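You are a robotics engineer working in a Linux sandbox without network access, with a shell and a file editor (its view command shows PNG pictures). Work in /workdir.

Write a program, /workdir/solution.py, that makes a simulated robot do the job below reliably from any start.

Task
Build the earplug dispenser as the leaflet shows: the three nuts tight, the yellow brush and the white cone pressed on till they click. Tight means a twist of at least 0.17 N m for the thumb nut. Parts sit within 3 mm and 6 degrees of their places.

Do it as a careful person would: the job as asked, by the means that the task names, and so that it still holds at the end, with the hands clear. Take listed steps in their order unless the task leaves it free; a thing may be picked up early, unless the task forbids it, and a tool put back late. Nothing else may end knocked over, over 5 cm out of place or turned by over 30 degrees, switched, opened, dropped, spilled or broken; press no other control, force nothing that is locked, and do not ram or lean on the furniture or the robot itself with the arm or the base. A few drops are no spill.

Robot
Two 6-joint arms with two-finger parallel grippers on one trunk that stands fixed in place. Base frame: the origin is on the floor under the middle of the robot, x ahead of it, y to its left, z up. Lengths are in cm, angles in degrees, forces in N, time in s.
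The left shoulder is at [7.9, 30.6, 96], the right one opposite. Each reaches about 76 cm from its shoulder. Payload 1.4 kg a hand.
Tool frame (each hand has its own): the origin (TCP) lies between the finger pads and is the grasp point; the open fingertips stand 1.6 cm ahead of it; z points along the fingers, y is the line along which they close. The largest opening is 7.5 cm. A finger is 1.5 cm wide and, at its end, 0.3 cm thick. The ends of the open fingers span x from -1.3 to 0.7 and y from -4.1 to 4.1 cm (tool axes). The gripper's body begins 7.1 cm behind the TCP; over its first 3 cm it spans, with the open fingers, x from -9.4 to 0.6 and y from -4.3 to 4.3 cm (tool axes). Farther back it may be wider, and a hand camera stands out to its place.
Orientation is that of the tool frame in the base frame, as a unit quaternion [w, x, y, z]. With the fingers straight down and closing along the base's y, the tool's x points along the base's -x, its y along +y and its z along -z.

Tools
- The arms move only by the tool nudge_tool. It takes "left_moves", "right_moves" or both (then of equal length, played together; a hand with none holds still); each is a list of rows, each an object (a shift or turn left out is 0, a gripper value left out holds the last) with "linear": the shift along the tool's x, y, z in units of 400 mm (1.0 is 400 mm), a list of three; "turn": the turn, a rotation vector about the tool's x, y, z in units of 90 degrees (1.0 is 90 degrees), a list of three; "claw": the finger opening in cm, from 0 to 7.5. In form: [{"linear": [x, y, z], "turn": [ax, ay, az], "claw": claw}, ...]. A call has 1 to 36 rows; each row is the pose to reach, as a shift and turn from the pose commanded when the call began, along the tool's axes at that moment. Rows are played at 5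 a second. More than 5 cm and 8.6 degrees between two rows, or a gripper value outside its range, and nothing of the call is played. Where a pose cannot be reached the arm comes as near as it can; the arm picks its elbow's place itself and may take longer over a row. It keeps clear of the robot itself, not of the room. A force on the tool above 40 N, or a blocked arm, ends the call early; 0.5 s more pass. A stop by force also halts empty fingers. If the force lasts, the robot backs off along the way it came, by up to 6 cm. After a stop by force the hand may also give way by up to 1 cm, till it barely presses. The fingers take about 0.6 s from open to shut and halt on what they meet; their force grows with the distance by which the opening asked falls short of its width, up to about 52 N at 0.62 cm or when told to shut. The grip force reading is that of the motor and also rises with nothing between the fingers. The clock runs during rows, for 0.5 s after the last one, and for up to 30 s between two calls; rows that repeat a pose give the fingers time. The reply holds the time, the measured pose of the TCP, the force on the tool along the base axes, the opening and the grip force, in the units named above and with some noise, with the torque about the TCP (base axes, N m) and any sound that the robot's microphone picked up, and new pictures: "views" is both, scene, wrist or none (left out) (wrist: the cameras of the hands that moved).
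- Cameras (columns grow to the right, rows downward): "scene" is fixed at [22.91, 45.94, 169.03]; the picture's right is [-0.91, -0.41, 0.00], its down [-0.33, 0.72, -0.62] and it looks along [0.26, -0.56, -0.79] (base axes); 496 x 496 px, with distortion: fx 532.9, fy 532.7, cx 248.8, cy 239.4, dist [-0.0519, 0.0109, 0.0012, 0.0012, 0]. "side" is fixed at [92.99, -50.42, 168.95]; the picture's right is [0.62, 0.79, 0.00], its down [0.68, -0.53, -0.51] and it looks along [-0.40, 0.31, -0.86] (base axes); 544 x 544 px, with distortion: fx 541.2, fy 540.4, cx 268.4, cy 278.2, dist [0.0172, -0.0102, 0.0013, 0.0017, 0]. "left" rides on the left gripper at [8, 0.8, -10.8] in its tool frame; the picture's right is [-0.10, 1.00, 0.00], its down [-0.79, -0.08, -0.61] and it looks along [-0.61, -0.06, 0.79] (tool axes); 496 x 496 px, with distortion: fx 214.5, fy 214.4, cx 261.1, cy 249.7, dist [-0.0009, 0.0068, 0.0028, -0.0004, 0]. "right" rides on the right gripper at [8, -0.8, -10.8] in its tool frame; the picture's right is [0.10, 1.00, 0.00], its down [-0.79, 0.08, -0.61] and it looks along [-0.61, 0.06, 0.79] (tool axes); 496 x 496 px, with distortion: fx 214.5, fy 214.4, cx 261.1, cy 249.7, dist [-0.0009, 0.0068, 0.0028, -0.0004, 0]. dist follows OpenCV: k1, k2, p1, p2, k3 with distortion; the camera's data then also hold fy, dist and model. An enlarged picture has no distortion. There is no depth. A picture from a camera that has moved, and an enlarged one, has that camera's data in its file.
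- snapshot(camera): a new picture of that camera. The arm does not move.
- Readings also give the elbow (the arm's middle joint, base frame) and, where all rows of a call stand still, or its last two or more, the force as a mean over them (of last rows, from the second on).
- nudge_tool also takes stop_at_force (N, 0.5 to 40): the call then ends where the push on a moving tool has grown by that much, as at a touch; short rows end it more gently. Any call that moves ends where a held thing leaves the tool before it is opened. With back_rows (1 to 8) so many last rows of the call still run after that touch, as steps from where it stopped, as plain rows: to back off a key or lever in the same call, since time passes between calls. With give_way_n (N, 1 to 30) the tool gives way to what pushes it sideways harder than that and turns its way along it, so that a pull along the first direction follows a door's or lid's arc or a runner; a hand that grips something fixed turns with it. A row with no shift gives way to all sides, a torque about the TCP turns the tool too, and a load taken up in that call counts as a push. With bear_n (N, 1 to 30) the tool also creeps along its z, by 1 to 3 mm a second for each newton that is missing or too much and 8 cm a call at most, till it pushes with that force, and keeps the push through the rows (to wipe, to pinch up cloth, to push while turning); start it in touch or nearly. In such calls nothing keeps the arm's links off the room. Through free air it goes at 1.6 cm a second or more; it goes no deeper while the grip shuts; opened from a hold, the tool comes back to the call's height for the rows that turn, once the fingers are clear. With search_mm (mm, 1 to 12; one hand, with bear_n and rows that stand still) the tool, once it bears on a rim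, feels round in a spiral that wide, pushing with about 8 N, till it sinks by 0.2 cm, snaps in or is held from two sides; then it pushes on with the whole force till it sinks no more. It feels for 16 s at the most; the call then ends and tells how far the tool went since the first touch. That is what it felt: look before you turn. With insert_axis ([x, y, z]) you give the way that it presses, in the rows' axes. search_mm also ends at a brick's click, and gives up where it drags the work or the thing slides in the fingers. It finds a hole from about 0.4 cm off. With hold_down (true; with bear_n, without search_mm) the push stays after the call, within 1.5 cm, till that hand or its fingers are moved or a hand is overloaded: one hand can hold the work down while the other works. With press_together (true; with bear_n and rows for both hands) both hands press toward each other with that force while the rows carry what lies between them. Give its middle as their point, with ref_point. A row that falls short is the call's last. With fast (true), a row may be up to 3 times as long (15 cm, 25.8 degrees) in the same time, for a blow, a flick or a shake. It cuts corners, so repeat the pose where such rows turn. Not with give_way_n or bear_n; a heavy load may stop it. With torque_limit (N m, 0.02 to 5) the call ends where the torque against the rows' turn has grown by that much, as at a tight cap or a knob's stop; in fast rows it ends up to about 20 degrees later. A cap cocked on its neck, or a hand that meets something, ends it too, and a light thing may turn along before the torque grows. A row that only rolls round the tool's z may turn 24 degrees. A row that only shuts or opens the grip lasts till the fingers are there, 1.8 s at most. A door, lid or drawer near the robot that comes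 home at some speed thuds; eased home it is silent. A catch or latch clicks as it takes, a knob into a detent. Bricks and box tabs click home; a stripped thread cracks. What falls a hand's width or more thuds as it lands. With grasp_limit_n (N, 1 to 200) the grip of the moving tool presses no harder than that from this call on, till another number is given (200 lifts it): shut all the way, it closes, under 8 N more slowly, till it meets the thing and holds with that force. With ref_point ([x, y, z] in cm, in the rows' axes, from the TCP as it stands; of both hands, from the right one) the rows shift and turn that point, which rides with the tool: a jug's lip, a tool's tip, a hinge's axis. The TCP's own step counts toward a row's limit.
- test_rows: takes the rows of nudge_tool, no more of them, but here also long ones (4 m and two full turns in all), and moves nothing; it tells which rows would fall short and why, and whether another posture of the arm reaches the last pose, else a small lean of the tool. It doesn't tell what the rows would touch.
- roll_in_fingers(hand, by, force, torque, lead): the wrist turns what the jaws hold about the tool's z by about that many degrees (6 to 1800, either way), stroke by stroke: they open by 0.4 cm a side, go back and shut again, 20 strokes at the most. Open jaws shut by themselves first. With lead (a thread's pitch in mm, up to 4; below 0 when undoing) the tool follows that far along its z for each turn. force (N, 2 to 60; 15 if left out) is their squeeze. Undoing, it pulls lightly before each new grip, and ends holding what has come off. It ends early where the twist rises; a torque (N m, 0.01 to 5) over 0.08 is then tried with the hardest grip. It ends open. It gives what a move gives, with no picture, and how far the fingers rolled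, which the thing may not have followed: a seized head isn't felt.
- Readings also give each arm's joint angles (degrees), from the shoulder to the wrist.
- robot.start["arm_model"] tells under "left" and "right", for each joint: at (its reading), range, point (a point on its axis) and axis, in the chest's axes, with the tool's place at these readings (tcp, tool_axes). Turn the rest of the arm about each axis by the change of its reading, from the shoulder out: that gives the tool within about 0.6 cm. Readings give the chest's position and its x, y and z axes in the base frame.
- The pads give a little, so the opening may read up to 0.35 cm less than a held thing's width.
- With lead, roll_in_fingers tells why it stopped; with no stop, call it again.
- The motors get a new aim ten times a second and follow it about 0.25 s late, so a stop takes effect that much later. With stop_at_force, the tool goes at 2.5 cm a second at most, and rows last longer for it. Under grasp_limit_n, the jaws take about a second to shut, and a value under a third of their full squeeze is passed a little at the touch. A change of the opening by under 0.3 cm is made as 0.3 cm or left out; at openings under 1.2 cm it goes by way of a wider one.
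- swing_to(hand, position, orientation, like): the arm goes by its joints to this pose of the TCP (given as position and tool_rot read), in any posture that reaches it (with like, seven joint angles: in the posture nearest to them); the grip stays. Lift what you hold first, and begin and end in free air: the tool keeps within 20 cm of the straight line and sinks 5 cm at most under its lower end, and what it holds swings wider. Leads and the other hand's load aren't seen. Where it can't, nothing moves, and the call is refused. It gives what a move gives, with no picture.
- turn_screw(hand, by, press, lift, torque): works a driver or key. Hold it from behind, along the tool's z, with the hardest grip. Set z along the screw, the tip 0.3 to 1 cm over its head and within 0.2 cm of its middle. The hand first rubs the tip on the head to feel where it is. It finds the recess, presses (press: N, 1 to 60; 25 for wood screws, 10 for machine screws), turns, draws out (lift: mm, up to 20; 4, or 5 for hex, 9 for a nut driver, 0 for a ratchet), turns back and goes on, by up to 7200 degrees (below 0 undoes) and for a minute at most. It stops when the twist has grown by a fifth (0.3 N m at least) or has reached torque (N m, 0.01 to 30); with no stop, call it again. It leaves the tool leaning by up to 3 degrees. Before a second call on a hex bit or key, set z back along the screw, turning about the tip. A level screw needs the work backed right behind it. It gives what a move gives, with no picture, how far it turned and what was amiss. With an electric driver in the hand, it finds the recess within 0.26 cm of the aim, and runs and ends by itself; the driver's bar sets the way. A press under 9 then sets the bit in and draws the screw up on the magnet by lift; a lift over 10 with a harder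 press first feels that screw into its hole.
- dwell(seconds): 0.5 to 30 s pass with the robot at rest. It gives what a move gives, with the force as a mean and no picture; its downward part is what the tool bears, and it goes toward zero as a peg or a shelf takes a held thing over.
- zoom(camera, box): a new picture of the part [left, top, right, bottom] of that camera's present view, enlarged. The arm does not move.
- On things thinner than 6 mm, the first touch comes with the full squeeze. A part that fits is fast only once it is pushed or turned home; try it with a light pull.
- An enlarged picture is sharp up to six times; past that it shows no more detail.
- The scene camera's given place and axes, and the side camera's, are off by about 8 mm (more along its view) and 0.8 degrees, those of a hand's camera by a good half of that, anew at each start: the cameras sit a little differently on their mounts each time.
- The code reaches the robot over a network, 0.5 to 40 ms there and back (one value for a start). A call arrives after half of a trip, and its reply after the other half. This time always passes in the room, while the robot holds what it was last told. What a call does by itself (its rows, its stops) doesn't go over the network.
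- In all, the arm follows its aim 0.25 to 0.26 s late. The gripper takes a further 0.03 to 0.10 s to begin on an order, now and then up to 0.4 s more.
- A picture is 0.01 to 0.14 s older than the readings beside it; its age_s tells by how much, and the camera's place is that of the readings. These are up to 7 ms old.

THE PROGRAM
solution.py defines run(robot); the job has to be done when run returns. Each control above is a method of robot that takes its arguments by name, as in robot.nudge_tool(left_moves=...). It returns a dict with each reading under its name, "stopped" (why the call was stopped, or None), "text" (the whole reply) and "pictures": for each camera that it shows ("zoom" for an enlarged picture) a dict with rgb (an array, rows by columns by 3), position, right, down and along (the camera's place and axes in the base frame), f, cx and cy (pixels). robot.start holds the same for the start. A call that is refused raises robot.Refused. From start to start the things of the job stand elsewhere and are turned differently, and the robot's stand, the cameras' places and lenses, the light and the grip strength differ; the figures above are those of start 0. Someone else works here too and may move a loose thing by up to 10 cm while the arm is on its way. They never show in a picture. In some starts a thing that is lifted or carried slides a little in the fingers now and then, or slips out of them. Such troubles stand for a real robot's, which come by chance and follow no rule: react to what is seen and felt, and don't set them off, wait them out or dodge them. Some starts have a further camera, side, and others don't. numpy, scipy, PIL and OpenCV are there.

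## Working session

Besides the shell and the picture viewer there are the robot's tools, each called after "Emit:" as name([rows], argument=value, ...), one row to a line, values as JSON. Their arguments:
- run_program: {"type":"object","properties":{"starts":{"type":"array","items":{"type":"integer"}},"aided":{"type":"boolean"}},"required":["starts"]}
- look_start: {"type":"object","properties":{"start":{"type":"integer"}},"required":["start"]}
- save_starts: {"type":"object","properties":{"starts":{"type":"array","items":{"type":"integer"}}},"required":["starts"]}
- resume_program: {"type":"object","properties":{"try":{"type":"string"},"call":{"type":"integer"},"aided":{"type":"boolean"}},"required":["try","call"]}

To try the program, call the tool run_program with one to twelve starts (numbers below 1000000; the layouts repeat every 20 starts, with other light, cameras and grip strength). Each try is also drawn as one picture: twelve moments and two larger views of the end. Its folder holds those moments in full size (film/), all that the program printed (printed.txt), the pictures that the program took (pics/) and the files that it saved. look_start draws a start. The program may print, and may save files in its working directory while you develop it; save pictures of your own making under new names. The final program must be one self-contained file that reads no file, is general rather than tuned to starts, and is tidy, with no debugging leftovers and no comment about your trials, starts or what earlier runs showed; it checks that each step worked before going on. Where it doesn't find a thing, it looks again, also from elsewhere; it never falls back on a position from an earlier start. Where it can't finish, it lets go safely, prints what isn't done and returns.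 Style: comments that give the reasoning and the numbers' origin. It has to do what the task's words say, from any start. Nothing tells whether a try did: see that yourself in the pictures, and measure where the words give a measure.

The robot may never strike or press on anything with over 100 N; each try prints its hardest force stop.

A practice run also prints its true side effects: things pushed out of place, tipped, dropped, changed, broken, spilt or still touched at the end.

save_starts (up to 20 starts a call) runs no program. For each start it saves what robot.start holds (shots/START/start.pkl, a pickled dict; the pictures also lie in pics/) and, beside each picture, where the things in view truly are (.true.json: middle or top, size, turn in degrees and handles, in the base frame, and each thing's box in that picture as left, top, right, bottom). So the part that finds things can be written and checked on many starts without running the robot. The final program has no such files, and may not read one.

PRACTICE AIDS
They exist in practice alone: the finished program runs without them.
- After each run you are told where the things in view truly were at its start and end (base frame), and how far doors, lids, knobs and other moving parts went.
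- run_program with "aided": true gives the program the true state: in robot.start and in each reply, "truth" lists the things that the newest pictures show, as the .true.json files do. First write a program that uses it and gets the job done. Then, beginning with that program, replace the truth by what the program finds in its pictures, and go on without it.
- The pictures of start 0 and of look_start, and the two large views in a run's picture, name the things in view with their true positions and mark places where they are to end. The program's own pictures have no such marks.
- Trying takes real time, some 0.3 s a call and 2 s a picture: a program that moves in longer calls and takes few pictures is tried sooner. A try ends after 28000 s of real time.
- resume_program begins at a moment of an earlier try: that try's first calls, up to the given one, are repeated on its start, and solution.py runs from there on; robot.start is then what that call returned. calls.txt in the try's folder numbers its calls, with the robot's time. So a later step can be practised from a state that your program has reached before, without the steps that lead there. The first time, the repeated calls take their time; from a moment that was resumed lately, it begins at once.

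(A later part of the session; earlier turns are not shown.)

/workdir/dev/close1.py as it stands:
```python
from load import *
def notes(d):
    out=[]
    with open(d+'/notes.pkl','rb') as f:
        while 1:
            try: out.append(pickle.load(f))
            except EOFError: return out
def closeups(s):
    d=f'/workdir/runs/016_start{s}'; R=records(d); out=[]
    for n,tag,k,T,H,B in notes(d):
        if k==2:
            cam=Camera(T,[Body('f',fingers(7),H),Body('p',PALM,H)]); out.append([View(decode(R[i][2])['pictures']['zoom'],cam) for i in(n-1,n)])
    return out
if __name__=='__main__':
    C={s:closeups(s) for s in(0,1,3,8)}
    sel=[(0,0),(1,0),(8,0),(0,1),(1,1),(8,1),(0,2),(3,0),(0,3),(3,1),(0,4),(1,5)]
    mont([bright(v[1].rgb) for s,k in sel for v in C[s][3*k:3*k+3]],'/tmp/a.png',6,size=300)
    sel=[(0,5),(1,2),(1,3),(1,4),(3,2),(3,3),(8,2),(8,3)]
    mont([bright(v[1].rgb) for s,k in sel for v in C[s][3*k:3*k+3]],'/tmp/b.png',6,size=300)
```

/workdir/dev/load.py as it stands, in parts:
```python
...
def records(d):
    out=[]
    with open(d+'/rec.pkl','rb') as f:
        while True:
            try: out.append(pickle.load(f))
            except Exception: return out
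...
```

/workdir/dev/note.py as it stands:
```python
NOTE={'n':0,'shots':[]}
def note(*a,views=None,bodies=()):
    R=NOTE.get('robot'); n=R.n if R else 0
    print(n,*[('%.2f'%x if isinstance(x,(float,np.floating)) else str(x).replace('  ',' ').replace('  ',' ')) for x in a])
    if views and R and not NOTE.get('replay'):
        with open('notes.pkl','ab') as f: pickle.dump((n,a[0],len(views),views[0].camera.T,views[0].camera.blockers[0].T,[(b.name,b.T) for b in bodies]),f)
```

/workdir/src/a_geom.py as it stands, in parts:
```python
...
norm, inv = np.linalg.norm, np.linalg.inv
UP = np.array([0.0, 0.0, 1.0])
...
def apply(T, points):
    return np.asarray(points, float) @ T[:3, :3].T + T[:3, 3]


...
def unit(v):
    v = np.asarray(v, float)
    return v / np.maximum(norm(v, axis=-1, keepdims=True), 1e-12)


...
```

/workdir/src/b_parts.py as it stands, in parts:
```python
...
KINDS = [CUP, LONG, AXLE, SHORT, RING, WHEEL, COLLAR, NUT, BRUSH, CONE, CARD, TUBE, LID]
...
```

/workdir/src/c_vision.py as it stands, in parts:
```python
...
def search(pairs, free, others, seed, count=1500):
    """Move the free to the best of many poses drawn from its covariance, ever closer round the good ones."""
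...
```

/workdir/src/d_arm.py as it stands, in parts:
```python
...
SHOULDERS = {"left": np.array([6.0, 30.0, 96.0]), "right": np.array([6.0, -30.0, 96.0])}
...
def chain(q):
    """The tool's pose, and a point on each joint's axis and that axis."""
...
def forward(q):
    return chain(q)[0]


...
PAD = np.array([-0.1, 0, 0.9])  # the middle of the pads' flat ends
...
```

```bash
cd /workdir/dev; cat > body1.py <<'E'
from load import *
import glob,re,collections
D=[x for f in glob.glob('/workdir/runs/027*/body.pkl') for x in pickle.load(open(f,'rb'))]
OK,BAD,JT=[],[],[]
for s,Q,t in D:
    if s=='left': Q=Q*(-1,1,1,1,-1,-1)
    m=re.search(r'\(row (\d+): ([^;]*); short by ([\d.]+) cm and ([\d.]+)',t)
    if 'every row' in t: OK+=list(Q[6:])
    elif m:
        k=int(m[1])-1; OK+=list(Q[6:k])
        (BAD if 'body' in m[2] else JT).append((Q[k],m[2],float(m[3]),float(m[4])))
OK=np.array(OK); B=np.array([b[0] for b in BAD])
def feats(Q):
    out=[]
    for q in Q:
        T,P,ax=chain(q); out.append(np.r_[P[2:5],apply(T,[(0,0,1.6),(9,0,-11),(-4.4,0,-8),(-4.4,0,-15)])]+SHOULDERS['right'])
    return np.array(out)
if __name__=='__main__':
    print(len(OK),len(B),collections.Counter(j[1] for j in JT))
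    for j in JT[:14]: print(j)
    FO,FB=feats(OK),feats(B)
    print('q3 of bad',np.sort(B[:,2])[::12]); print('q3 ok max',np.sort(OK[:,2])[-30:])
    m=B[:,2]<55
    for q,f,b in list(zip(B[m],FB[m],[b for b,k in zip(BAD,m) if k]))[:40]: print(q.round(),'J5',f[2].round(),'tip',f[3].round(),'cam',f[4].round(),b[2:])
E
python body1.py
```

```text
20803 322 Counter({'joint 6 at its end (1 is at the shoulder)': 72, 'joint 4 at its end (1 is at the shoulder)': 22, "the arm can't take that pose from this posture": 16, 'the arm is stretched': 15, 'the arm would meet the other arm': 11, 'joint 4, 6 at its end (1 is at the shoulder)': 2})
(array([  47.22,   64.85,   16.69,  -77.85,    9.74, -112.9 ]), 'the arm is stretched', 5.1, 239.0)
(array([ 82.45,  60.94, -20.94, -35.09, -22.62, -38.83]), 'the arm would meet the other arm', 0.3, 0.0)
(array([ 39.38,  54.76,   9.8 ,  81.71, -40.13, -85.39]), 'joint 6 at its end (1 is at the shoulder)', 1.2, 100.0)
(array([  55.81,   30.02,   18.55,   49.78,    4.23, -103.1 ]), 'joint 6 at its end (1 is at the shoulder)', 2.0, 133.0)
(array([ 51.74,  15.58,  21.1 ,   3.54,  31.79, -92.2 ]), 'joint 4 at its end (1 is at the shoulder)', 4.8, 203.0)
(array([ 77.64,  49.75,  -4.64,  -9.24, -21.35, 103.54]), 'the arm would meet the other arm', 5.5, 5.0)
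(array([ 64.29,  47.92, -26.16,  66.45,  23.7 , -92.8 ]), 'joint 4, 6 at its end (1 is at the shoulder)', 3.4, 149.0)
(array([  35.57,   20.11,   40.8 ,  -45.43,   40.65, -100.59]), 'joint 4 at its end (1 is at the shoulder)', 3.4, 197.0)
(array([ 70.33,  50.89, -35.18,  83.26,  18.93, -91.33]), 'joint 6 at its end (1 is at the shoulder)', 3.3, 151.0)
(array([ 70.03,  32.81, -16.87,  79.62,  -3.53, -91.21]), 'joint 6 at its end (1 is at the shoulder)', 2.9, 140.0)
(array([ 66.97,  53.72, -15.47,  80.26, -32.7 , -82.04]), 'joint 6 at its end (1 is at the shoulder)', 2.4, 127.0)
(array([ 65.61,  41.1 ,   1.15,  33.35, -10.09, -92.35]), 'joint 6 at its end (1 is at the shoulder)', 3.6, 138.0)
(array([ 57.29,  14.7 ,  10.55,  67.18,   5.21, -99.77]), 'joint 6 at its end (1 is at the shoulder)', 2.0, 136.0)
(array([ 57.39,  69.33, -13.91, -37.69,  48.85, -74.19]), 'the arm is stretched', 6.7, 241.0)
q3 of bad [-56.85 -41.12 -16.43  -9.56  -5.14   3.57  11.94  16.03  22.91  28.43  30.83  35.19  38.45  40.09  43.63  46.21  49.55  51.06  52.07  53.63  55.07  57.37  59.31  61.8   63.84  69.34  75.36]
q3 ok max [73.6  73.76 73.84 73.94 74.   74.17 74.5  74.78 74.84 75.06 75.14 75.19 75.21 75.25 75.32 75.84 75.91 75.99 76.   76.36 76.44 77.19 77.58 78.06 78.5  78.68 78.97 79.15 79.34 79.6 ]
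[ 73.  43.  16.  -5. -44.  81.] J5 [18. 10. 91.] tip [30. 16. 78.] cam [15. 18. 79.] (4.7, 5.0)
[ 67.  50.  -9.  72. -12. -12.] J5 [22.  8. 95.] tip [22. -4. 80.] cam [20. -6. 95.] (0.5, 1.0)
[ 86.  84. -56.  18. -51.  34.] J5 [10. 28. 88.] tip [23. 34. 76.] cam [10. 27. 73.] (11.2, 8.0)
[-33.  64.  21.  74.  55. -41.] J5 [ 28. -45.  81.] tip [ 25. -26.  80.] cam [ 17. -38.  87.] (0.7, 2.0)
[ 65.  23.  32.  18.   3. -51.] J5 [20.  0. 97.] tip [24.  2. 78.] cam [27. -9. 88.] (2.2, 5.0)
[ 61.  36.  11.  53.  -4. -83.] J5 [24.  3. 96.] tip [27. -3. 79.] cam [35. -6. 92.] (0.4, 1.0)
[ 85.  32.  14.  62. -54.  62.] J5 [ 9.  5. 98.] tip [21. -2. 85.] cam [ 6. -5. 88.] (2.4, 5.0)
[ 71.  67.  21. -76. -77. 111.] J5 [19.  8. 80.] tip [37. 10. 80.] cam [26. 21. 82.] (5.9, 14.0)
[ 67.  45.  50. -80.   8.  29.] J5 [18. -1. 88.] tip [20. 16. 80.] cam [12.  3. 75.] (3.7, 5.0)
[ 75.  27.  40. -38. -11.  12.] J5 [15.  4. 96.] tip [22. 17. 83.] cam [14.  4. 81.] (6.3, 7.0)
[ -6.  -4.  51.  49. -25.  15.] J5 [ 26. -32. 101.] tip [ 20. -38.  85.] cam [ 13. -30.  96.] (1.3, 2.0)
[ 49.  54.  39. -77.  49.  89.] J5 [29. -4. 84.] tip [22. 14. 82.] cam [15.  0. 86.] (4.0, 7.0)
[ 69.  60.  -9. -14.  18. -49.] J5 [24. 17. 89.] tip [26. 30. 76.] cam [32. 16. 77.] (0.6, 1.0)
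[-16. -30.  50.  62.  51. -42.] J5 [ 20. -34. 109.] tip [ 22. -22.  95.] cam [ 12. -33.  97.] (0.4, 2.0)
[ 85.  63. -20. -31. -50.  72.] J5 [11. 25. 94.] tip [23. 38. 90.] cam [ 8. 37. 87.] (4.7, 5.0)
[ 85.  59. -14. -19. -26. -84.] J5 [11. 23. 93.] tip [24. 34. 86.] cam [25. 20. 92.] (7.2, 9.0)
[ 78.  46.  -1.  26. -22.  40.] J5 [15. 14. 94.] tip [20. 16. 76.] cam [ 8.  9. 83.] (7.5, 6.0)
[ 74.  65.  -7. -31. -22. -92.] J5 [20. 19. 86.] tip [34. 29. 79.] cam [34. 15. 86.] (0.9, 1.0)
[ 77.  53. -15.  78. -25. -21.] J5 [16. 12. 95.] tip [22. -1. 83.] cam [20. -2. 98.] (3.7, 9.0)
[ 75.  82.  -5. -79. -39. 111.] J5 [18. 15. 78.] tip [30. 30. 80.] cam [15. 29. 83.] (6.9, 12.0)
[-56.  24.  43.  52.  42.  59.] J5 [ 20. -50.  94.] tip [ 28. -35.  85.] cam [ 27. -39. 100.] (0.3, 3.0)
[ 65.  27.  21.  54. -25.  16.] J5 [20.  0. 98.] tip [ 23. -10.  82.] cam [ 13. -12.  94.] (0.6, 1.0)
[ 76.  51.  28. -39. -78. -26.] J5 [15.  8. 85.] tip [33.  2. 81.] cam [19. -5. 79.] (4.4, 5.0)
[ 73.  52.  23. -36. -61.  83.] J5 [18.  9. 86.] tip [34. 14. 77.] cam [19. 19. 76.] (2.2, 3.0)
[ 78.  27.  39. -16. -76.  68.] J5 [13.  3. 94.] tip [30.  4. 86.] cam [16.  7. 80.] (4.2, 7.0)
[ 66.  47.  34.   7. -73. -13.] J5 [19. -1. 83.] tip [ 33. -12.  79.] cam [ 19. -16.  84.] (1.0, 3.0)
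[-52.   9.  53.  25.   1.  54.] J5 [ 20. -48.  96.] tip [ 22. -45.  77.] cam [ 24. -36.  90.] (1.7, 6.0)
[-48.  13.  55.  -1.   7.   6.] J5 [ 23. -49.  94.] tip [ 27. -50.  76.] cam [ 18. -40.  84.] (1.6, 2.0)
[18. 11. 48. 55. 27. 94.] J5 [ 27. -23.  97.] tip [ 18. -13.  84.] cam [23. -9. 98.] (2.1, 6.0)
[ 71.  22.  32.   0.  15. -75.] J5 [17.  3. 98.] tip [20. 13. 82.] cam [28.  2. 89.] (3.8, 9.0)
[ 62.  16.  50.   4. -12. -46.] J5 [19. -6. 94.] tip [26. -7. 77.] cam [ 24. -18.  88.] (1.5, 4.0)
[-62. -42.  53.  58.  29.  12.] J5 [ 12. -41. 110.] tip [ 21. -38.  94.] cam [ 11. -29. 102.] (0.7, 3.0)
[ 86.  17.  36.  44. -46. -27.] J5 [ 8. -2. 98.] tip [22. -8. 87.] cam [ 15. -14. 100.] (3.1, 11.0)
[ 72.  33.  29.  69. -43.  10.] J5 [15. -3. 94.] tip [ 22. -18.  86.] cam [ 13. -17.  98.] (1.5, 9.0)
[ 42.  -5.  55.  46.  -7. -52.] J5 [ 20. -17. 100.] tip [ 21. -24.  83.] cam [ 21. -31.  97.] (0.5, 3.0)
[-71.  13.  54.  51.  44.  77.] J5 [ 12. -49.  95.] tip [ 25. -38.  86.] cam [ 25. -44. 101.] (0.5, 9.0)
[ 50.  21.  42.   3. -16.  54.] J5 [26. -6. 95.] tip [30. -3. 77.] cam [17. -4. 84.] (2.5, 2.0)
[ 67.  37.  38.  11. -32. -82.] J5 [18. -2. 88.] tip [30. -7. 74.] cam [ 30. -10.  90.] (0.5, 2.0)
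[ 89.  36.  10.  70. -59.  83.] J5 [ 7.  6. 97.] tip [20. -1. 86.] cam [ 5. -2. 85.] (2.4, 5.0)
[65. 40. -3. 78. -7.  6.] J5 [ 23.   5. 100.] tip [19. -6. 85.] cam [ 16.  -8. 100.] (1.3, 3.0)
```

```bash
cd /workdir/dev; cat > body2.py <<'E'
from body1 import *
from scipy.optimize import minimize
PT=np.array([(0,0,0),(9,0,-11),(-4.4,4,-8),(-4.4,-4,-8),(-4.4,0,-16.6),(-8,0,-8)])
def F(Q): return np.array([apply(forward(q),PT)+SHOULDERS['right'] for q in Q])
B=np.r_[B,[[-70,-1.5,62,27.2,28.5,90],[-70,-7,61.5,30.8,28.5,90]]]
FO,FB=F(OK),F(B); m=FO[:,:,0].min(1)<32; FO=FO[m]; QO=OK[m]; print(len(FO))
def clr(F,p):
    x0,y0,z0=p[:3]; r=np.array([p[3],p[4],p[5],p[5],p[6],p[7]])
    d=np.stack([F[...,0]-x0,np.abs(F[...,1])-y0,F[...,2]-z0],-1)
    return (norm(d.clip(0),axis=-1)+d.max(-1).clip(None,0)-r)
def loss(p): return np.logaddexp(0,-clr(FO,p).min(1)).clip(0,4).sum()+3*np.logaddexp(0,clr(FB,p).min(1)).clip(0,6).sum()
p=minimize(loss,[10,33,98,5,5,5,5,5],method='Powell').x; p=minimize(loss,p,method='Nelder-Mead').x; print(p,loss(p))
co,cb=clr(FO,p).min(1),clr(FB,p).min(1)
for t in(-2,-1,0,1,2,3,4): print(t,(co<t).sum(),(cb>t).sum())
for k in np.argsort(-cb)[:16]: print(B[k].round(),clr(FB,p)[k].round(1),FB[k][[0,1,4]].round().tolist())
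print(clr(FB,p)[-2:])
E
python body2.py
```

```text
13558
[13.18 40.46 83.77  7.26  4.54  7.98  8.61  7.72] 901.0911039834305
-2 11 186
-1 50 127
0 133 58
1 288 30
2 511 23
3 793 17
4 1150 13
[  1. -44.  52.  46.  -2.   3.] [ 9.5 10.8 15.6 15.4 19.8 19. ] [[25.0, -30.0, 95.0], [12.0, -29.0, 99.0], [19.0, -30.0, 112.0]]
[ 14. -49.  56.  38. -20.   3.] [11.7  9.2 15.4 16.7 18.9 19.8] [[27.0, -30.0, 97.0], [13.0, -30.0, 97.0], [18.0, -27.0, 111.0]]
[-57. -46.  46.  77.  36.  -1.] [ 9.1 17.3 17.6 12.5 20.9 16.4] [[19.0, -31.0, 99.0], [7.0, -26.0, 106.0], [11.0, -38.0, 113.0]]
[ 42. -35.  50.  62. -57.  49.] [10.6  8.2 14.6 16.1 17.6 18.9] [[24.0, -30.0, 98.0], [11.0, -24.0, 97.0], [16.0, -21.0, 110.0]]
[-16. -30.  50.  62.  51. -42.] [ 7.6  8.8 14.9 13.5 17.4 17.4] [[22.0, -23.0, 96.0], [12.0, -33.0, 97.0], [20.0, -34.0, 109.0]]
[-44. -58.  62.  64.  41.  36.] [ 7.1 15.9 13.5  6.8 14.9 10.3] [[21.0, -26.0, 96.0], [10.0, -21.0, 104.0], [11.0, -35.0, 107.0]]
[ 18. -64.  63.  71. -43. -60.] [ 6.7 20.1  6.9 12.4 14.7  8.6] [[17.0, -41.0, 97.0], [8.0, -42.0, 108.0], [11.0, -28.0, 107.0]]
[ -7. -40.  47.  60.  -9.  -3.] [ 6.6 13.7 13.9 14.7 20.3 17.3] [[21.0, -35.0, 95.0], [9.0, -32.0, 102.0], [19.0, -32.0, 112.0]]
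[ 17. -28.  53.  46. -23.  15.] [ 6.6  8.8 11.9 13.1 16.8 16. ] [[25.0, -30.0, 91.0], [12.0, -27.0, 97.0], [22.0, -25.0, 108.0]]
[-62. -42.  53.  58.  29.  12.] [ 6.2 13.6 14.3  9.4 17.6 13.4] [[20.0, -38.0, 95.0], [11.0, -29.0, 102.0], [12.0, -41.0, 110.0]]
[-18. -19.  48.  58.  30.  -5.] [ 5.5 12.5 14.  10.2 17.  14.9] [[23.0, -27.0, 92.0], [12.0, -30.0, 101.0], [23.0, -36.0, 107.0]]
[ -2. -19.  56.  36. -31.  15.] [ 5.4  5.6 11.3 11.  14.7 14.6] [[25.0, -38.0, 89.0], [14.0, -30.0, 94.0], [25.0, -31.0, 104.0]]
[-58.   4.  44.  76.  59. -22.] [ 8.9 14.6 12.9  5.1 11.3 10.3] [[24.0, -33.0, 96.0], [11.0, -34.0, 103.0], [17.0, -48.0, 102.0]]
[ 19. -34.  52.  60. -19.  29.] [ 3.5 10.9 11.1 11.5 17.3 14.2] [[20.0, -29.0, 92.0], [8.0, -25.0, 99.0], [19.0, -25.0, 109.0]]
[-74.  -4.  46.  71.  39.  -9.] [ 3.4 15.3  9.6  3.9 12.7  7.3] [[18.0, -37.0, 93.0], [9.0, -34.0, 104.0], [11.0, -49.0, 103.0]]
[ 32. -41.  61.  61. -13. -82.] [ 3.2 16.5  5.   8.5 13.5  5.7] [[21.0, -30.0, 91.0], [22.0, -37.0, 103.0], [15.0, -24.0, 106.0]]
[[ 3.93 14.83  4.25 -2.01  6.14  0.42]
 [ 4.21 16.01  5.15 -0.62  7.52  1.33]]
```

```bash
cd /workdir/dev; cat > body2.py <<'E'
from body1 import *
from scipy.optimize import minimize
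PT=np.array([(0,0,0),(9,0,-11),(-4.4,4,-8),(-4.4,-4,-8),(-4.4,0,-16.6)])
def F(Q): return np.array([apply(forward(q),PT)+SHOULDERS['right'] for q in Q])
B=np.r_[B,[[-70,-1.5,62,27.2,28.5,90],[-70,-7,61.5,30.8,28.5,90]]]
FO,FB=F(OK),F(B); m=FO[:,:,0].min(1)<32; FO=FO[m]; QO=OK[m]; print(len(FO))
def clr(F,p):
    x0,y0,z0=p[:3]; r=np.array([p[3],p[4],p[5],p[5],p[6]])
    d=np.stack([F[...,0]-x0,np.abs(F[...,1])-y0,F[...,2]-z0],-1)
    c=np.hypot(F[...,0]-6,np.abs(F[...,1])-30)-p[7]
    return np.minimum(norm(d.clip(0),axis=-1)+d.max(-1).clip(None,0),c)-r
def loss(p): return np.logaddexp(0,-clr(FO,p).min(1)).clip(0,4).sum()+3*np.logaddexp(0,clr(FB,p).min(1)).clip(0,6).sum()
p=minimize(loss,[13,38,88,5,3,5,5,5],method='Powell').x; p=minimize(loss,p,method='Nelder-Mead').x; print(p,loss(p))
for p in (p,[14,40,90,5,3,5,5,4],[14,40,90,5,5,5,5,3],[14,40,88,6,4,6,6,3]):
    co,cb=clr(FO,p).min(1),clr(FB,p).min(1)
    print([(t,int((co<t).sum()),int((cb>t).sum())) for t in(-2,-1,0,1,2,3,4)],cb[-2:])
for k in np.argsort(-cb)[:8]: print(B[k].round(),clr(FB,p)[k].round(1),FB[k][[0,1,4]].round().tolist())
E
timeout 300 python body2.py
```

```text
13553
[13.54 40.89 83.73  6.08  4.39  7.83  7.86  0.97] 725.5250742299673
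[(-2, 16, 187), (-1, 54, 129), (0, 134, 61), (1, 308, 16), (2, 566, 3), (3, 873, 1), (4, 1267, 0)] [-2.09 -0.65]
[(-2, 90, 200), (-1, 169, 142), (0, 300, 86), (1, 512, 40), (2, 802, 14), (3, 1195, 3), (4, 1642, 1)] [-1.93 -1.96]
[(-2, 185, 158), (-1, 317, 102), (0, 518, 59), (1, 806, 34), (2, 1172, 13), (3, 1589, 3), (4, 2100, 1)] [-1.93 -1.96]
[(-2, 82, 168), (-1, 175, 106), (0, 326, 50), (1, 578, 16), (2, 900, 3), (3, 1327, 1), (4, 1786, 0)] [-2.81 -2.11]
[-62.  46.  70. -76. -11. 101.] [16.7 15.2 12.5  7.4  3.2] [[24.0, -61.0, 75.0], [30.0, -50.0, 82.0], [16.0, -49.0, 85.0]]
[ 71.  76. -10. -57. -37. -68.] [18.  15.5  8.2 10.3  2.1] [[38.0, 23.0, 78.0], [34.0, 10.0, 77.0], [22.0, 18.0, 81.0]]
[  64.   50.   36.  -80.  -35. -105.] [18.6 15.9  9.9  9.5  2.1] [[39.0, 8.0, 88.0], [34.0, -5.0, 92.0], [22.0, 4.0, 88.0]]
[-52.   9.  53.  25.   1.  54.] [3.1 6.2 8.1 1.9 6.9] [[22.0, -45.0, 79.0], [24.0, -36.0, 90.0], [20.0, -48.0, 96.0]]
[  36.   39.   50.   30.  -38. -100.] [ 8.1 16.8  1.7  6.3  3.5] [[28.0, -31.0, 76.0], [35.0, -26.0, 88.0], [24.0, -17.0, 86.0]]
[-53.   1.  59.  19.  -3.  57.] [3.5 5.9 7.5 1.5 6.3] [[21.0, -46.0, 80.0], [24.0, -36.0, 89.0], [19.0, -47.0, 97.0]]
[ -2. -19.  56.  36. -31.  15.] [ 4.8  1.4 10.3  9.3  9.8] [[25.0, -38.0, 89.0], [14.0, -30.0, 94.0], [25.0, -31.0, 104.0]]
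[ 65.  51.  36. -63. -13. -45.] [12.8 12.5  3.5  9.1  1.4] [[33.0, 12.0, 77.0], [31.0, -2.0, 76.0], [21.0, 3.0, 86.0]]
```

```bash
cd /workdir/dev; cat > tim.py <<'E'
from load import *
import glob,re
for d in sorted(glob.glob('/workdir/runs/'+sys.argv[1]+'*')):
    R=records(d); legs=[(int(l.split()[0]),' '.join(l.split()[2:-3])) for l in open(d+'/log.txt') if ' LEG ' in l]
    legs=[(0,'survey')]+legs+[(len(R),'')]; t=0; print(d)
    for (a,n),(b,_) in zip(legs,legs[1:]):
        mot=real=zr=nn=nz=0; t0=t
        for name,k,r in R[a+1:b+1]:
            if name=='zoom': zr+=r['real']; nz+=1
            else:
                nn+=1; real+=r['real']; t=r['clock']; mot+=.5+.2*len(k.get('left_moves',k.get('right_moves',[])))
        print('%-20s sim %3.0f motion %3.0f | nudges %3d real %4.0f | zooms %2d real %3.0f | rate %.1f'%(n,t-t0,mot,nn,real,nz,zr,(real+zr)/max(t-t0,1)))
E
python tim.py 026_start121
```

```text
/workdir/runs/026_start121
survey               sim 120 motion  80 | nudges  26 real  107 | zooms 62 real  68 | rate 1.5
cup right            sim  42 motion  37 | nudges  17 real   49 | zooms 12 real  13 | rate 1.5
long sleeve right    sim  65 motion  59 | nudges  27 real  127 | zooms 12 real  13 | rate 2.2
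long sleeve left     sim  61 motion  55 | nudges  23 real   88 | zooms 12 real  13 | rate 1.7
long sleeve left     sim  46 motion  36 | nudges  13 real   61 | zooms  6 real   7 | rate 1.5
long sleeve right    sim  51 motion  46 | nudges  17 real   74 | zooms 12 real  14 | rate 1.7
axle plate right     sim  41 motion  37 | nudges  17 real   57 | zooms 18 real  17 | rate 1.8
short sleeve right   sim  60 motion  55 | nudges  28 real   96 | zooms 12 real  12 | rate 1.8
short sleeve right   sim  83 motion  76 | nudges  37 real  196 | zooms 16 real  22 | rate 2.6
short sleeve right   sim  52 motion  47 | nudges  21 real   93 | zooms 12 real  15 | rate 2.1
glide ring right     sim  44 motion  39 | nudges  20 real   50 | zooms  8 real   9 | rate 1.4
glide ring right     sim  60 motion  52 | nudges  29 real  125 | zooms 12 real  19 | rate 2.4
wheel left           sim  50 motion  46 | nudges  18 real   88 | zooms 12 real  16 | rate 2.1
collar plate right   sim  51 motion  45 | nudges  19 real   98 | zooms 18 real  22 | rate 2.4
thumb nut right      sim 102 motion  94 | nudges  46 real  288 | zooms 16 real  21 | rate 3.0
thumb nut right      sim  55 motion  49 | nudges  26 real  120 | zooms 12 real  18 | rate 2.5
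thumb nut right      sim  99 motion  90 | nudges  40 real  298 | zooms 16 real  27 | rate 3.3
brush right          sim  11 motion   7 | nudges   2 real   10 | zooms  2 real   3 | rate 1.2
brush left           sim  49 motion  46 | nudges  16 real   64 | zooms  6 real   8 | rate 1.5
brush right          sim  25 motion  23 | nudges   5 real   22 | zooms  6 real   8 | rate 1.2
brush right          sim  17 motion  13 | nudges   4 real   17 | zooms  6 real   9 | rate 1.5
brush right          sim  17 motion  13 | nudges   4 real   18 | zooms  6 real   8 | rate 1.5
brush right          sim  49 motion  41 | nudges  19 real  105 | zooms 12 real  20 | rate 2.6
cone right           sim  52 motion  45 | nudges  18 real  114 | zooms 12 real  16 | rate 2.5
card left            sim  62 motion  55 | nudges  24 real  105 | zooms 12 real  17 | rate 2.0
tube right           sim  63 motion  56 | nudges  26 real   98 | zooms 12 real  18 | rate 1.8
lid right            sim  55 motion  47 | nudges  23 real   66 | zooms 12 real  18 | rate 1.5
```

```bash
cd /workdir; awk '$1>=541 && $1<=725' runs/026_start120/log.txt | grep -v " look " | cut -c1-130 | head -130
```

```text
541 confirm collar plate 0.69 [-0.01 0.05 -0.01 -0.07 0.07 0.2 ]
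541 SAVED real 1829
541 LEG thumb nut right 0.00 True 860.40
544 refit thumb nut 0.76 [-16.21 -23.52 -0. ] 0.02
547 refit thumb nut 0.62 [-16.31 -23.54 0.05] 0.11
549 settle 1 0.47
552 settle 2 0.79
553 took thumb nut right 2.26 52.30 [ 0.01 -0.02 0.08 -0.43 -0.99 0.2 ]
557 held thumb nut 0.62 0.60 0.18 [-0.07 -0.01 0.02] [-0.05 -3.47 0.09]
560 settle 2 1.00
562 held thumb nut 0.65 0.59 0.19 [-0.06 -0.02 0.03] [-0.13 -2.75 0.24]
565 settle 3 1.12
565 sink [0.05 0.04 0.62] [0.8, 0.1, -1.4]
566 sink [-0.04 0.01 -0.09] [-1.8, -0.8, -0.8]
567 sink [-0.12 -0.01 -0.36] [-7.7, -1.4, 2.2]
568 sink [-0.11 0.01 -0.36] [-5.6, -1.4, 4.1]
569 sink [-0.12 0.01 -0.36] [-5.7, -1.1, 3.9]
570 sink [-0.1 0. -0.36] [-4.6, -1.4, 4.7]
571 sink [-0.09 0.01 -0.37] [-5.9, -1.4, 4.0]
575 held thumb nut 0.61 0.56 0.16 [-0.06 -0.02 0.02] [ 0.06 -3.54 -0.1 ]
576 settle 1 0.99
576 sink [0.16 0.06 0.58] [-0.5, 0.5, -0.2]
577 sink [ 0.04 0.04 -0.05] [0.9, 1.3, 0.4]
578 sink [ 0.04 0.05 -0.27] [-5.7, -2.3, 1.8]
579 sink [ 0.07 0.08 -0.27] [-3.0, -0.8, 2.7]
580 sink [ 0.09 0.07 -0.27] [-3.4, -1.2, 2.7]
581 sink [ 0.13 0.04 -0.27] [-4.2, -0.9, 2.4]
582 sink [ 0.13 0.06 -0.27] [-4.7, -1.5, 2.4]
586 held thumb nut 0.63 0.58 0.21 [-0.07 -0.02 0.03] [-0.05 -3.06 0.09]
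596 settle 10 1.95
596 sink [-0. 0.02 0.55] [-0.9, -0.8, -0.9]
597 sink [-0.08 -0.03 -0.06] [1.4, 1.0, 0.5]
598 sink [-0.21 -0.06 -0.55] [-5.0, -1.0, 0.0]
600 held thumb nut 0.55 0.49 0.15 [-0.07 0. 0.01] [ 0.23 -4.03 -0.41]
600 engaged [-0.14 -0.05 -0.29]
603 held thumb nut 0.61 0.56 0.12 [-0.06 0. 0. ] [ 0.12 -3.63 -0.21]
606 settle 2 1.05
606 sink [0.34 0.11 0.42] [-1.1, -0.2, -1.5]
607 sink [ 0.3 0.1 -0.01] [-1.8, 0.1, -0.6]
608 sink [ 0.34 0.17 -0.17] [-3.8, -1.2, 2.2]
609 sink [ 0.36 0.17 -0.18] [-3.5, -1.7, 2.2]
610 sink [ 0.38 0.15 -0.2 ] [-4.8, -0.9, 2.2]
611 sink [ 0.4 0.12 -0.18] [-2.8, -0.2, 2.7]
612 sink [ 0.42 0.14 -0.18] [-3.2, -1.1, 2.8]
616 held thumb nut 0.64 0.61 0.19 [-0.07 0. 0.02] [ 0.17 -3.06 -0.31]
619 settle 2 0.85
619 sink [-0.18 -0.03 0.55] [-0.7, 0.0, -0.8]
620 sink [-0.21 -0.03 0.25] [1.5, -0.8, 0.6]
621 sink [-0.28 -0.05 -0.05] [-0.3, -0.6, -0.8]
622 sink [-0.33 -0.05 -0.26] [-2.2, -1.3, 1.7]
623 sink [-0.31 -0.05 -0.29] [-2.2, -1.2, 1.5]
624 sink [-0.29 -0.04 -0.29] [-2.6, 0.2, 0.9]
625 sink [-0.28 -0.04 -0.49] [-2.2, -1.1, 1.2]
627 held thumb nut 0.64 0.57 0.16 [-0.06 -0. 0.02] [ 0.06 -2.95 -0.11]
627 engaged [-0.25 -0.04 -0.35]
628 TROUBLE the thumb nut would not go in
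631 held thumb nut 0.61 0.60 0.18 [-0.07 0.01 0.02] [ 0.18 -3.27 -0.32]
633 settle 1 0.90
633 down 0.53 [-0.32 0.06 0.53 -0.03 0.02 -0.25] [-1.1, 0.4, -2.3]
634 down 0.18 [ 0.33 -0.06 0.18 -0.19 -0.42 -0.07] [0.2, -0.2, -0.1]
635 down 0.14 [ 0.01 0.01 0.14 -0.19 -0.58 -0.03] [-1.4, -0.1, 1.0]
637 LEG thumb nut right 1.00 True 1025.30
640 refit thumb nut 0.77 [-13.02 -6.2 0.01] 0.01
643 refit thumb nut 0.69 [-13.11 -6.27 0.05] 0.10
646 refit thumb nut 0.54 [-13.18 -6.23 0.01] 0.02
647 settle 0 0.91
649 settle 1 0.58
650 took thumb nut right 2.26 51.70 [ 0.02 0.05 0.04 -0.64 -0.07 -1.04]
654 held thumb nut 0.56 0.51 0.24 [-0.01 -0. 0.09] [ 0.17 0.29 -0.43]
656 settle 1 0.99
658 held thumb nut 0.00 -0.05 0.00 [-0. 0. -0.] [-0. -0. -0.]
659 settle 1 0.96
659 sink [0.03 0.03 0.29] [-0.7, 0.0, -1.0]
660 sink [-0. 0. 0.07] [-0.3, -0.4, -0.7]
661 sink [-0.17 0.11 -0.29] [-4.0, -1.5, 2.2]
662 sink [-0.15 0.11 -0.31] [-4.2, -1.7, 3.1]
663 sink [-0.11 -0.01 -0.3 ] [-3.7, -0.8, 3.6]
664 sink [-0.09 0. -0.29] [-2.2, -1.5, 4.0]
665 sink [-0.07 -0.02 -0.3 ] [-3.3, -1.3, 3.0]
669 held thumb nut 0.00 -0.05 0.00 [ 0. 0. -0.] [-0. 0. 0.]
670 settle 1 0.69
670 sink [0.17 0.07 0.56] [0.0, 0.1, -0.4]
671 sink [ 0.09 0.03 -0.09] [-2.8, -1.1, -0.7]
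672 sink [ 0.07 0.06 -0.28] [-4.2, -1.3, 2.7]
673 sink [ 0.09 0.04 -0.29] [-4.1, -1.2, 2.6]
674 sink [ 0.11 0.03 -0.31] [-4.0, -1.3, 4.0]
675 sink [ 0.12 0.07 -0.3 ] [-3.4, -1.2, 2.8]
676 sink [ 0.14 0.05 -0.3 ] [-3.2, -1.3, 2.7]
680 held thumb nut 0.00 -0.05 0.00 [ 0. 0. -0.] [-0. -0. -0.]
688 settle 8 1.24
688 sink [-0.07 -0.03 0.45] [-0.8, -0.3, -0.6]
689 sink [-0.12 -0.04 -0.05] [0.3, 0.3, -1.4]
690 sink [-0.17 0.02 -0.24] [-3.5, -1.4, 2.0]
691 sink [-0.15 0. -0.26] [-3.7, -1.5, 2.0]
692 sink [-0.13 0.03 -0.27] [-3.4, -1.7, 2.2]
693 sink [-0.1 -0.01 -0.25] [-3.3, -0.7, 1.8]
694 sink [-0.08 -0.01 -0.24] [-4.0, -0.8, 2.9]
698 held thumb nut 0.72 0.70 0.01 [ 0.06 -0.01 0.04] [ 0.13 0.44 -0.32]
703 settle 5 1.22
703 sink [0.29 0.08 0.5 ] [-0.9, 0.3, -1.0]
704 sink [ 0.25 0.05 -0.13] [-2.0, 0.2, -0.6]
705 sink [ 0.16 0.13 -0.34] [-3.8, -1.4, 1.8]
706 sink [ 0.19 0.14 -0.36] [-3.4, -1.4, 2.2]
707 sink [ 0.21 0.13 -0.36] [-4.1, -0.9, 1.9]
708 sink [ 0.22 0.12 -0.35] [-3.6, -1.5, 1.7]
709 sink [ 0.27 0.06 -0.34] [-4.4, -0.3, 3.4]
713 held thumb nut 0.75 0.69 0.02 [ 0.06 -0.02 0.05] [ 0.08 0.56 -0.21]
717 settle 3 1.15
717 sink [-0.22 -0.02 0.68] [0.5, -1.0, -0.5]
718 sink [-0.39 -0.08 -0.58] [0.4, 0.9, -1.1]
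720 held thumb nut 0.00 -0.05 0.00 [0. 0. 0.] [-0. 0. -0.]
720 engaged [-0.41 -0. -0.6 ]
720 down 0.56 [-0.12 -0. 0.56 -0.07 0.38 0.79] [0.4, 0.9, -1.1]
721 down -0.07 [-0.1 0.09 -0.07 0.11 0.34 0.31] [-2.0, -0.9, -0.4]
725 confirm thumb nut 0.70 [-0.13 0.09 -0.05 0.24 -0.51 0. ]
725 SAVED real 3014
725 LEG thumb nut right 0.45 True 1175.50
```

```bash
cd /workdir/dev; awk '$1>=650 && $1<=725' ../runs/026_start120/log.txt | grep " look " | cut -c1-130; python show.py 026/120 held 598 720 2
```

```text
654 look right 0.70 0.73 1.60 [ 0.01 -0.06 -0.08 -0.05 0.09 -0.1 ]
658 look right 0.57 0.57 0.55 [-0.03 0.01 -0.01 0.01 0.05 0.01]
669 look right 0.45 0.45 0.79 [-0.04 0.01 -0.03 -0. 0.08 -0.01]
680 look right 0.61 0.61 0.50 [-0.01 0.03 -0.01 0.01 0.02 0.02]
698 look right 0.50 0.55 0.74 [-0.04 0.02 -0.03 0. 0.07 0. ]
713 look right 0.52 0.49 0.46 [-0.02 -0.01 -0.02 -0.01 0.05 -0.02]
720 look right 0.49 0.47 1.80 [ 0.01 0.03 -0.07 0.01 0.1 0.16]
725 look right 0.66 0.64 1.72 [ 0.02 -0.08 -0. -0.05 -0.06 -0.65]
```

View /tmp/a.png

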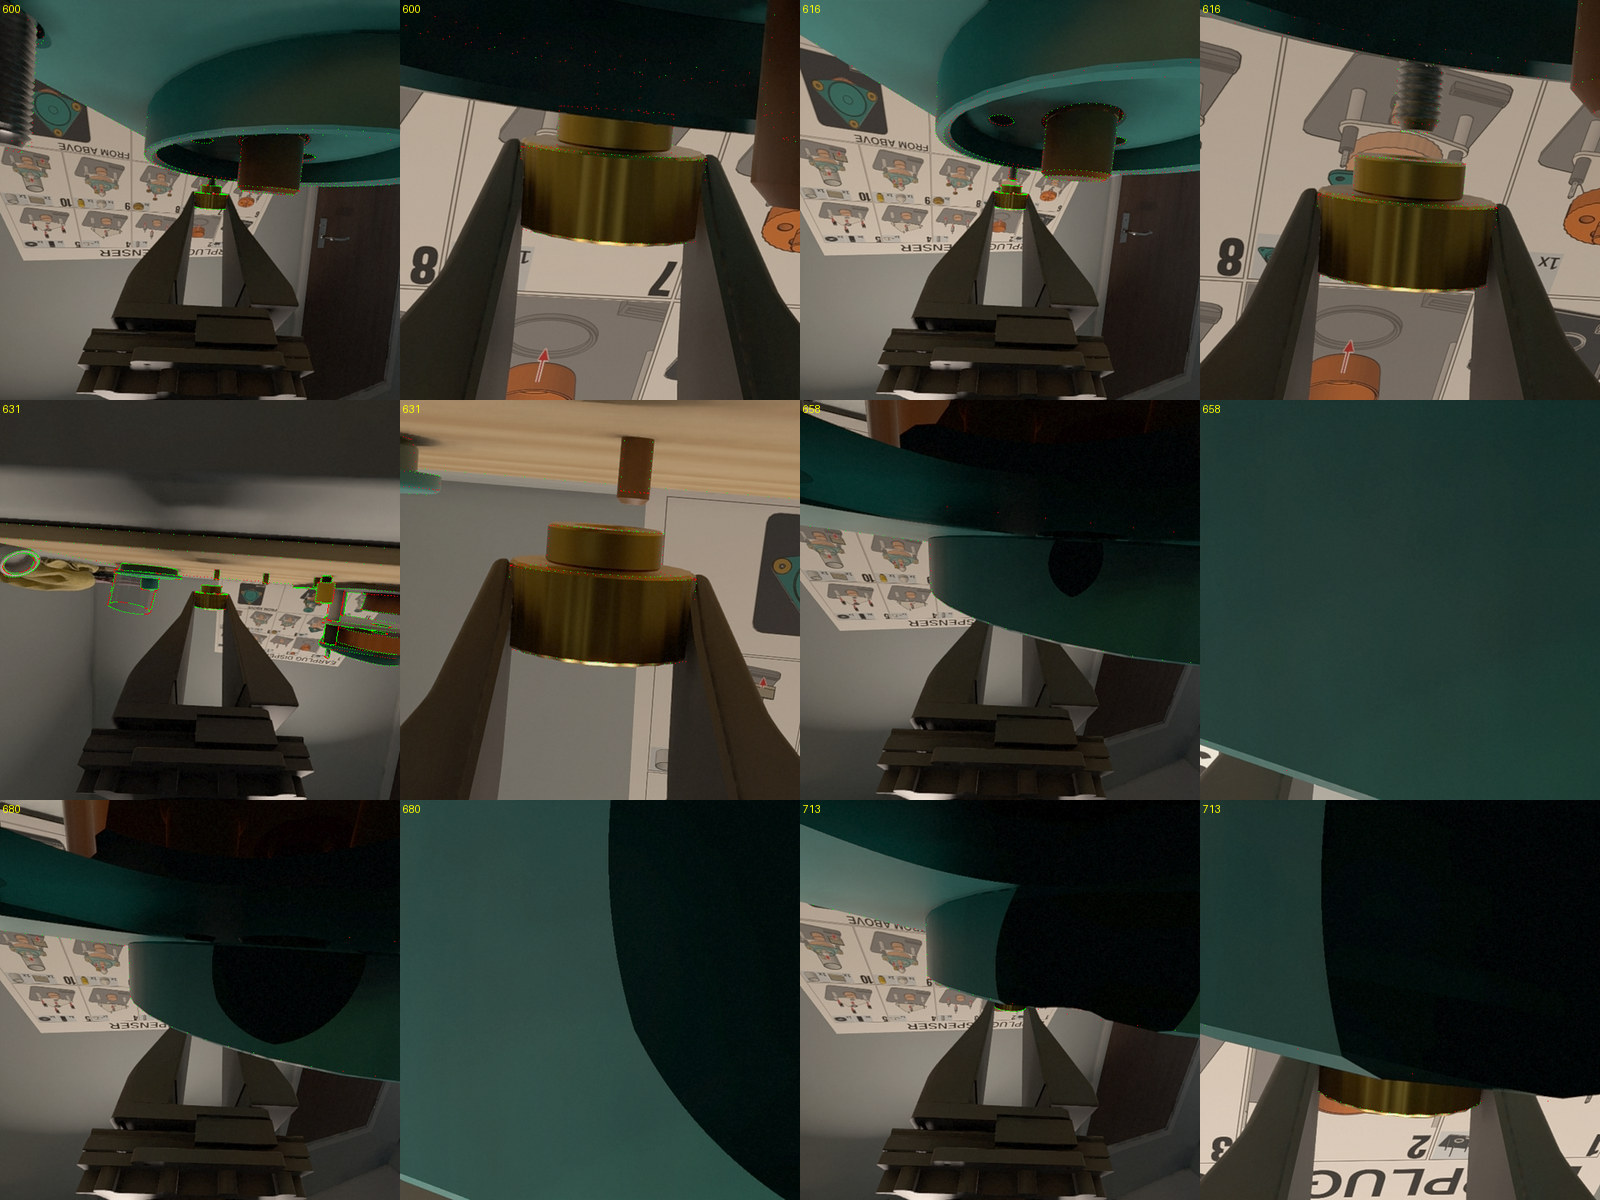

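```bash
cd /workdir/dev; cat > eng.py <<'E'
from load import *
from close1 import notes
import glob,re
KN={k.name:k for k in KINDS}
rows=[]
for d in sorted(sum([glob.glob('/workdir/runs/'+a+'*') for a in sys.argv[1:]],[])):
    N={(n,tag):(T,H,B) for n,tag,k,T,H,B in notes(d)}
    far=[];tries=0;sinks=0
    for l in open(d+'/log.txt'):
        w=l.split()
        if len(w)<2: continue
        v=[float(x) for x in re.findall(r'-?\d+\.\d*',l)]
        if w[1]=='took': far=[];sinks=0
        if w[1]=='sink': sinks+=1
        if w[1]=='held':
            name=re.match(r'\d+ held ([a-z ]+) ',l)[1]
            if v[0]>.3: far.append(v[2])
        if w[1]=='engaged':
            T,H,B=N[int(w[0]),'held']; s=unit(apply(H,PAD)-T[:3,3]); f=unit(s*(1,1,0)); m=np.array(v[:3])
            rows.append((name,d[-3:],int(w[0]),np.degrees(np.arcsin(-s[2])),m@f,m@np.cross(UP,f),m[2],np.median(far),np.std(far),sinks))
for k in KINDS:
    for r in rows:
        if r[0]==k.name: print('%-13s %s %4d elev %3.0f along %5.2f side %5.2f z %5.2f | farther %5.2f sd %.2f sinks %d'%r)
E
python eng.py 026
```

```text
cup           120  109 elev  16 along -0.17 side  0.02 z -0.12 | farther -0.02 sd 0.08 sinks 3
cup           121  113 elev  19 along -0.04 side  0.01 z -0.18 | farther  0.02 sd 0.06 sinks 2
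cup           123  105 elev  26 along -0.11 side  0.05 z -0.17 | farther -0.07 sd 0.05 sinks 3
cup           126  109 elev  43 along -0.16 side  0.01 z -0.10 | farther -0.11 sd 0.06 sinks 3
cup           126  118 elev  43 along  0.09 side -0.04 z -0.18 | farther -0.12 sd 0.05 sinks 6
long sleeve   120  141 elev  -1 along  0.10 side  0.03 z -0.52 | farther  0.07 sd 0.03 sinks 4
long sleeve   120  202 elev   5 along  0.08 side -0.00 z -0.49 | farther  0.11 sd 0.00 sinks 2
long sleeve   120  255 elev  13 along -0.06 side -0.04 z -0.84 | farther  0.01 sd 0.00 sinks 3
long sleeve   121  149 elev   2 along  0.12 side -0.02 z -0.71 | farther  0.13 sd 0.02 sinks 6
long sleeve   121  185 elev  -1 along  0.07 side  0.04 z -0.70 | farther  0.16 sd 0.01 sinks 3
long sleeve   121  234 elev  18 along -0.03 side  0.02 z -0.88 | farther  0.06 sd 0.01 sinks 3
long sleeve   123  135 elev   4 along  0.04 side  0.04 z -0.90 | farther  0.05 sd 0.03 sinks 3
long sleeve   123  169 elev  -0 along  0.14 side  0.01 z -0.77 | farther  0.10 sd 0.00 sinks 6
long sleeve   123  226 elev  17 along -0.05 side -0.01 z -0.57 | farther  0.06 sd 0.01 sinks 3
long sleeve   126  146 elev  26 along -0.01 side -0.01 z -0.72 | farther  0.05 sd 0.00 sinks 3
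long sleeve   126  195 elev  30 along  0.04 side  0.00 z -0.67 | farther  0.14 sd 0.00 sinks 5
long sleeve   126  226 elev  26 along -0.06 side  0.04 z -0.48 | farther  0.13 sd 0.01 sinks 2
axle plate    120  287 elev   0 along -0.10 side  0.04 z -0.71 | farther  0.02 sd 0.00 sinks 2
axle plate    121  269 elev   1 along -0.15 side -0.02 z -1.07 | farther  0.05 sd 0.01 sinks 2
axle plate    123  268 elev   3 along -0.07 side -0.04 z -0.64 | farther  0.00 sd 0.00 sinks 3
axle plate    126  260 elev  45 along -0.09 side -0.04 z -0.74 | farther -0.02 sd 0.00 sinks 3
short sleeve  120  322 elev  -5 along  0.03 side  0.04 z -0.93 | farther  0.20 sd 0.03 sinks 3
short sleeve  120  364 elev   6 along -0.03 side  0.01 z -0.71 | farther  0.08 sd 0.02 sinks 3
short sleeve  120  398 elev  17 along -0.02 side -0.01 z -1.14 | farther  0.14 sd 0.00 sinks 3
short sleeve  121  309 elev   1 along  0.06 side  0.03 z -0.66 | farther  0.23 sd 0.01 sinks 4
short sleeve  121  343 elev   1 along  0.17 side  0.01 z -0.28 | farther  0.18 sd 0.00 sinks 7
short sleeve  121  361 elev   2 along  0.17 side  0.01 z -0.36 | farther  0.18 sd 0.01 sinks 11
short sleeve  121  395 elev  19 along  0.03 side  0.01 z -0.62 | farther  0.12 sd 0.00 sinks 5
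short sleeve  123  299 elev   0 along  0.01 side -0.00 z -0.65 | farther  0.20 sd 0.01 sinks 3
short sleeve  123  329 elev  13 along  0.02 side  0.01 z -0.68 | farther  0.07 sd 0.00 sinks 3
short sleeve  123  359 elev   3 along -0.04 side  0.01 z -0.36 | farther  0.11 sd 0.05 sinks 3
short sleeve  126  289 elev  33 along -0.02 side -0.02 z -0.75 | farther  0.20 sd 0.02 sinks 3
short sleeve  126  323 elev  26 along  0.05 side  0.01 z -0.55 | farther  0.11 sd 0.00 sinks 4
glide ring    120  446 elev  -2 along  0.20 side -0.04 z -0.30 | farther  0.05 sd 0.03 sinks 7
glide ring    120  461 elev  -1 along  0.22 side -0.02 z -0.46 | farther  0.05 sd 0.04 sinks 13
glide ring    121  462 elev  -0 along  0.01 side  0.04 z -0.48 | farther  0.07 sd 0.16 sinks 2
glide ring    123  395 elev  10 along  0.16 side  0.02 z -0.68 | farther  0.14 sd 0.02 sinks 6
wheel         120  494 elev  -7 along -0.06 side -0.03 z -0.71 | farther  0.17 sd 0.01 sinks 3
wheel         121  493 elev -10 along -0.08 side -0.02 z -0.78 | farther  0.02 sd 0.01 sinks 2
wheel         123  431 elev  -9 along -0.11 side -0.04 z -0.35 | farther  0.02 sd 0.03 sinks 5
collar plate  120  536 elev  11 along -0.12 side -0.02 z -0.85 | farther  0.05 sd 0.01 sinks 3
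collar plate  121  531 elev  13 along -0.12 side  0.02 z -0.82 | farther  0.18 sd 0.02 sinks 3
collar plate  123  476 elev  15 along -0.15 side -0.02 z -0.94 | farther  0.14 sd 0.00 sinks 3
thumb nut     120  600 elev  -3 along -0.15 side -0.00 z -0.29 | farther  0.18 sd 0.02 sinks 17
thumb nut     120  627 elev  -5 along -0.25 side  0.04 z -0.35 | farther  0.17 sd 0.03 sinks 31
thumb nut     120  720 elev -16 along -0.39 side  0.14 z -0.60 | farther  0.02 sd 0.11 sinks 30
thumb nut     120  755 elev  -8 along -0.06 side  0.02 z -0.24 | farther  0.03 sd 0.03 sinks 7
thumb nut     120  777 elev  -7 along -0.22 side  0.10 z -0.48 | farther  0.04 sd 0.03 sinks 17
thumb nut     120  814 elev  17 along -0.17 side  0.03 z -0.94 | farther  0.02 sd 0.04 sinks 5
thumb nut     121  593 elev   2 along -0.28 side -0.05 z -0.97 | farther  0.18 sd 0.04 sinks 16
thumb nut     121  629 elev   8 along -0.19 side  0.09 z -0.92 | farther  0.15 sd 0.04 sinks 3
thumb nut     121  687 elev   1 along -0.28 side -0.01 z -0.43 | farther  0.17 sd 0.20 sinks 19
thumb nut     123  533 elev  -1 along -0.29 side  0.02 z -0.79 | farther  0.19 sd 0.05 sinks 17
thumb nut     123  568 elev  14 along -0.24 side  0.04 z -0.93 | farther  0.07 sd 0.01 sinks 7
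thumb nut     123  629 elev  71 along -0.11 side  0.09 z -1.11 | farther  0.25 sd 0.01 sinks 18
brush         120  839 elev   7 along  0.01 side -0.04 z -0.46 | farther -0.04 sd 0.04 sinks 3
brush         121  773 elev  18 along  0.04 side  0.02 z -0.48 | farther  0.03 sd 0.07 sinks 5
brush         123  658 elev   5 along -0.08 side  0.01 z -0.46 | farther  0.04 sd 0.05 sinks 3
cone          120  887 elev   8 along -0.02 side -0.00 z -0.66 | farther  0.14 sd 0.02 sinks 4
cone          121  804 elev  15 along  0.09 side -0.02 z -0.90 | farther  0.23 sd 0.00 sinks 5
card          120  919 elev   1 along -0.15 side -0.25 z -0.87 | farther  0.04 sd 0.05 sinks 4
card          121  841 elev   2 along -0.08 side -0.25 z -0.77 | farther  0.02 sd 0.02 sinks 5
tube          120  980 elev  10 along  0.01 side  0.02 z -0.75 | farther  0.06 sd 0.04 sinks 3
tube          121  879 elev   5 along -0.05 side  0.03 z -0.65 | farther  0.41 sd 0.02 sinks 3
lid           120 1007 elev   1 along  0.03 side -0.00 z -0.71 | farther  0.06 sd 0.00 sinks 2
lid           121  915 elev   3 along -0.06 side  0.02 z -0.71 | farther  0.02 sd 0.01 sinks 3
```

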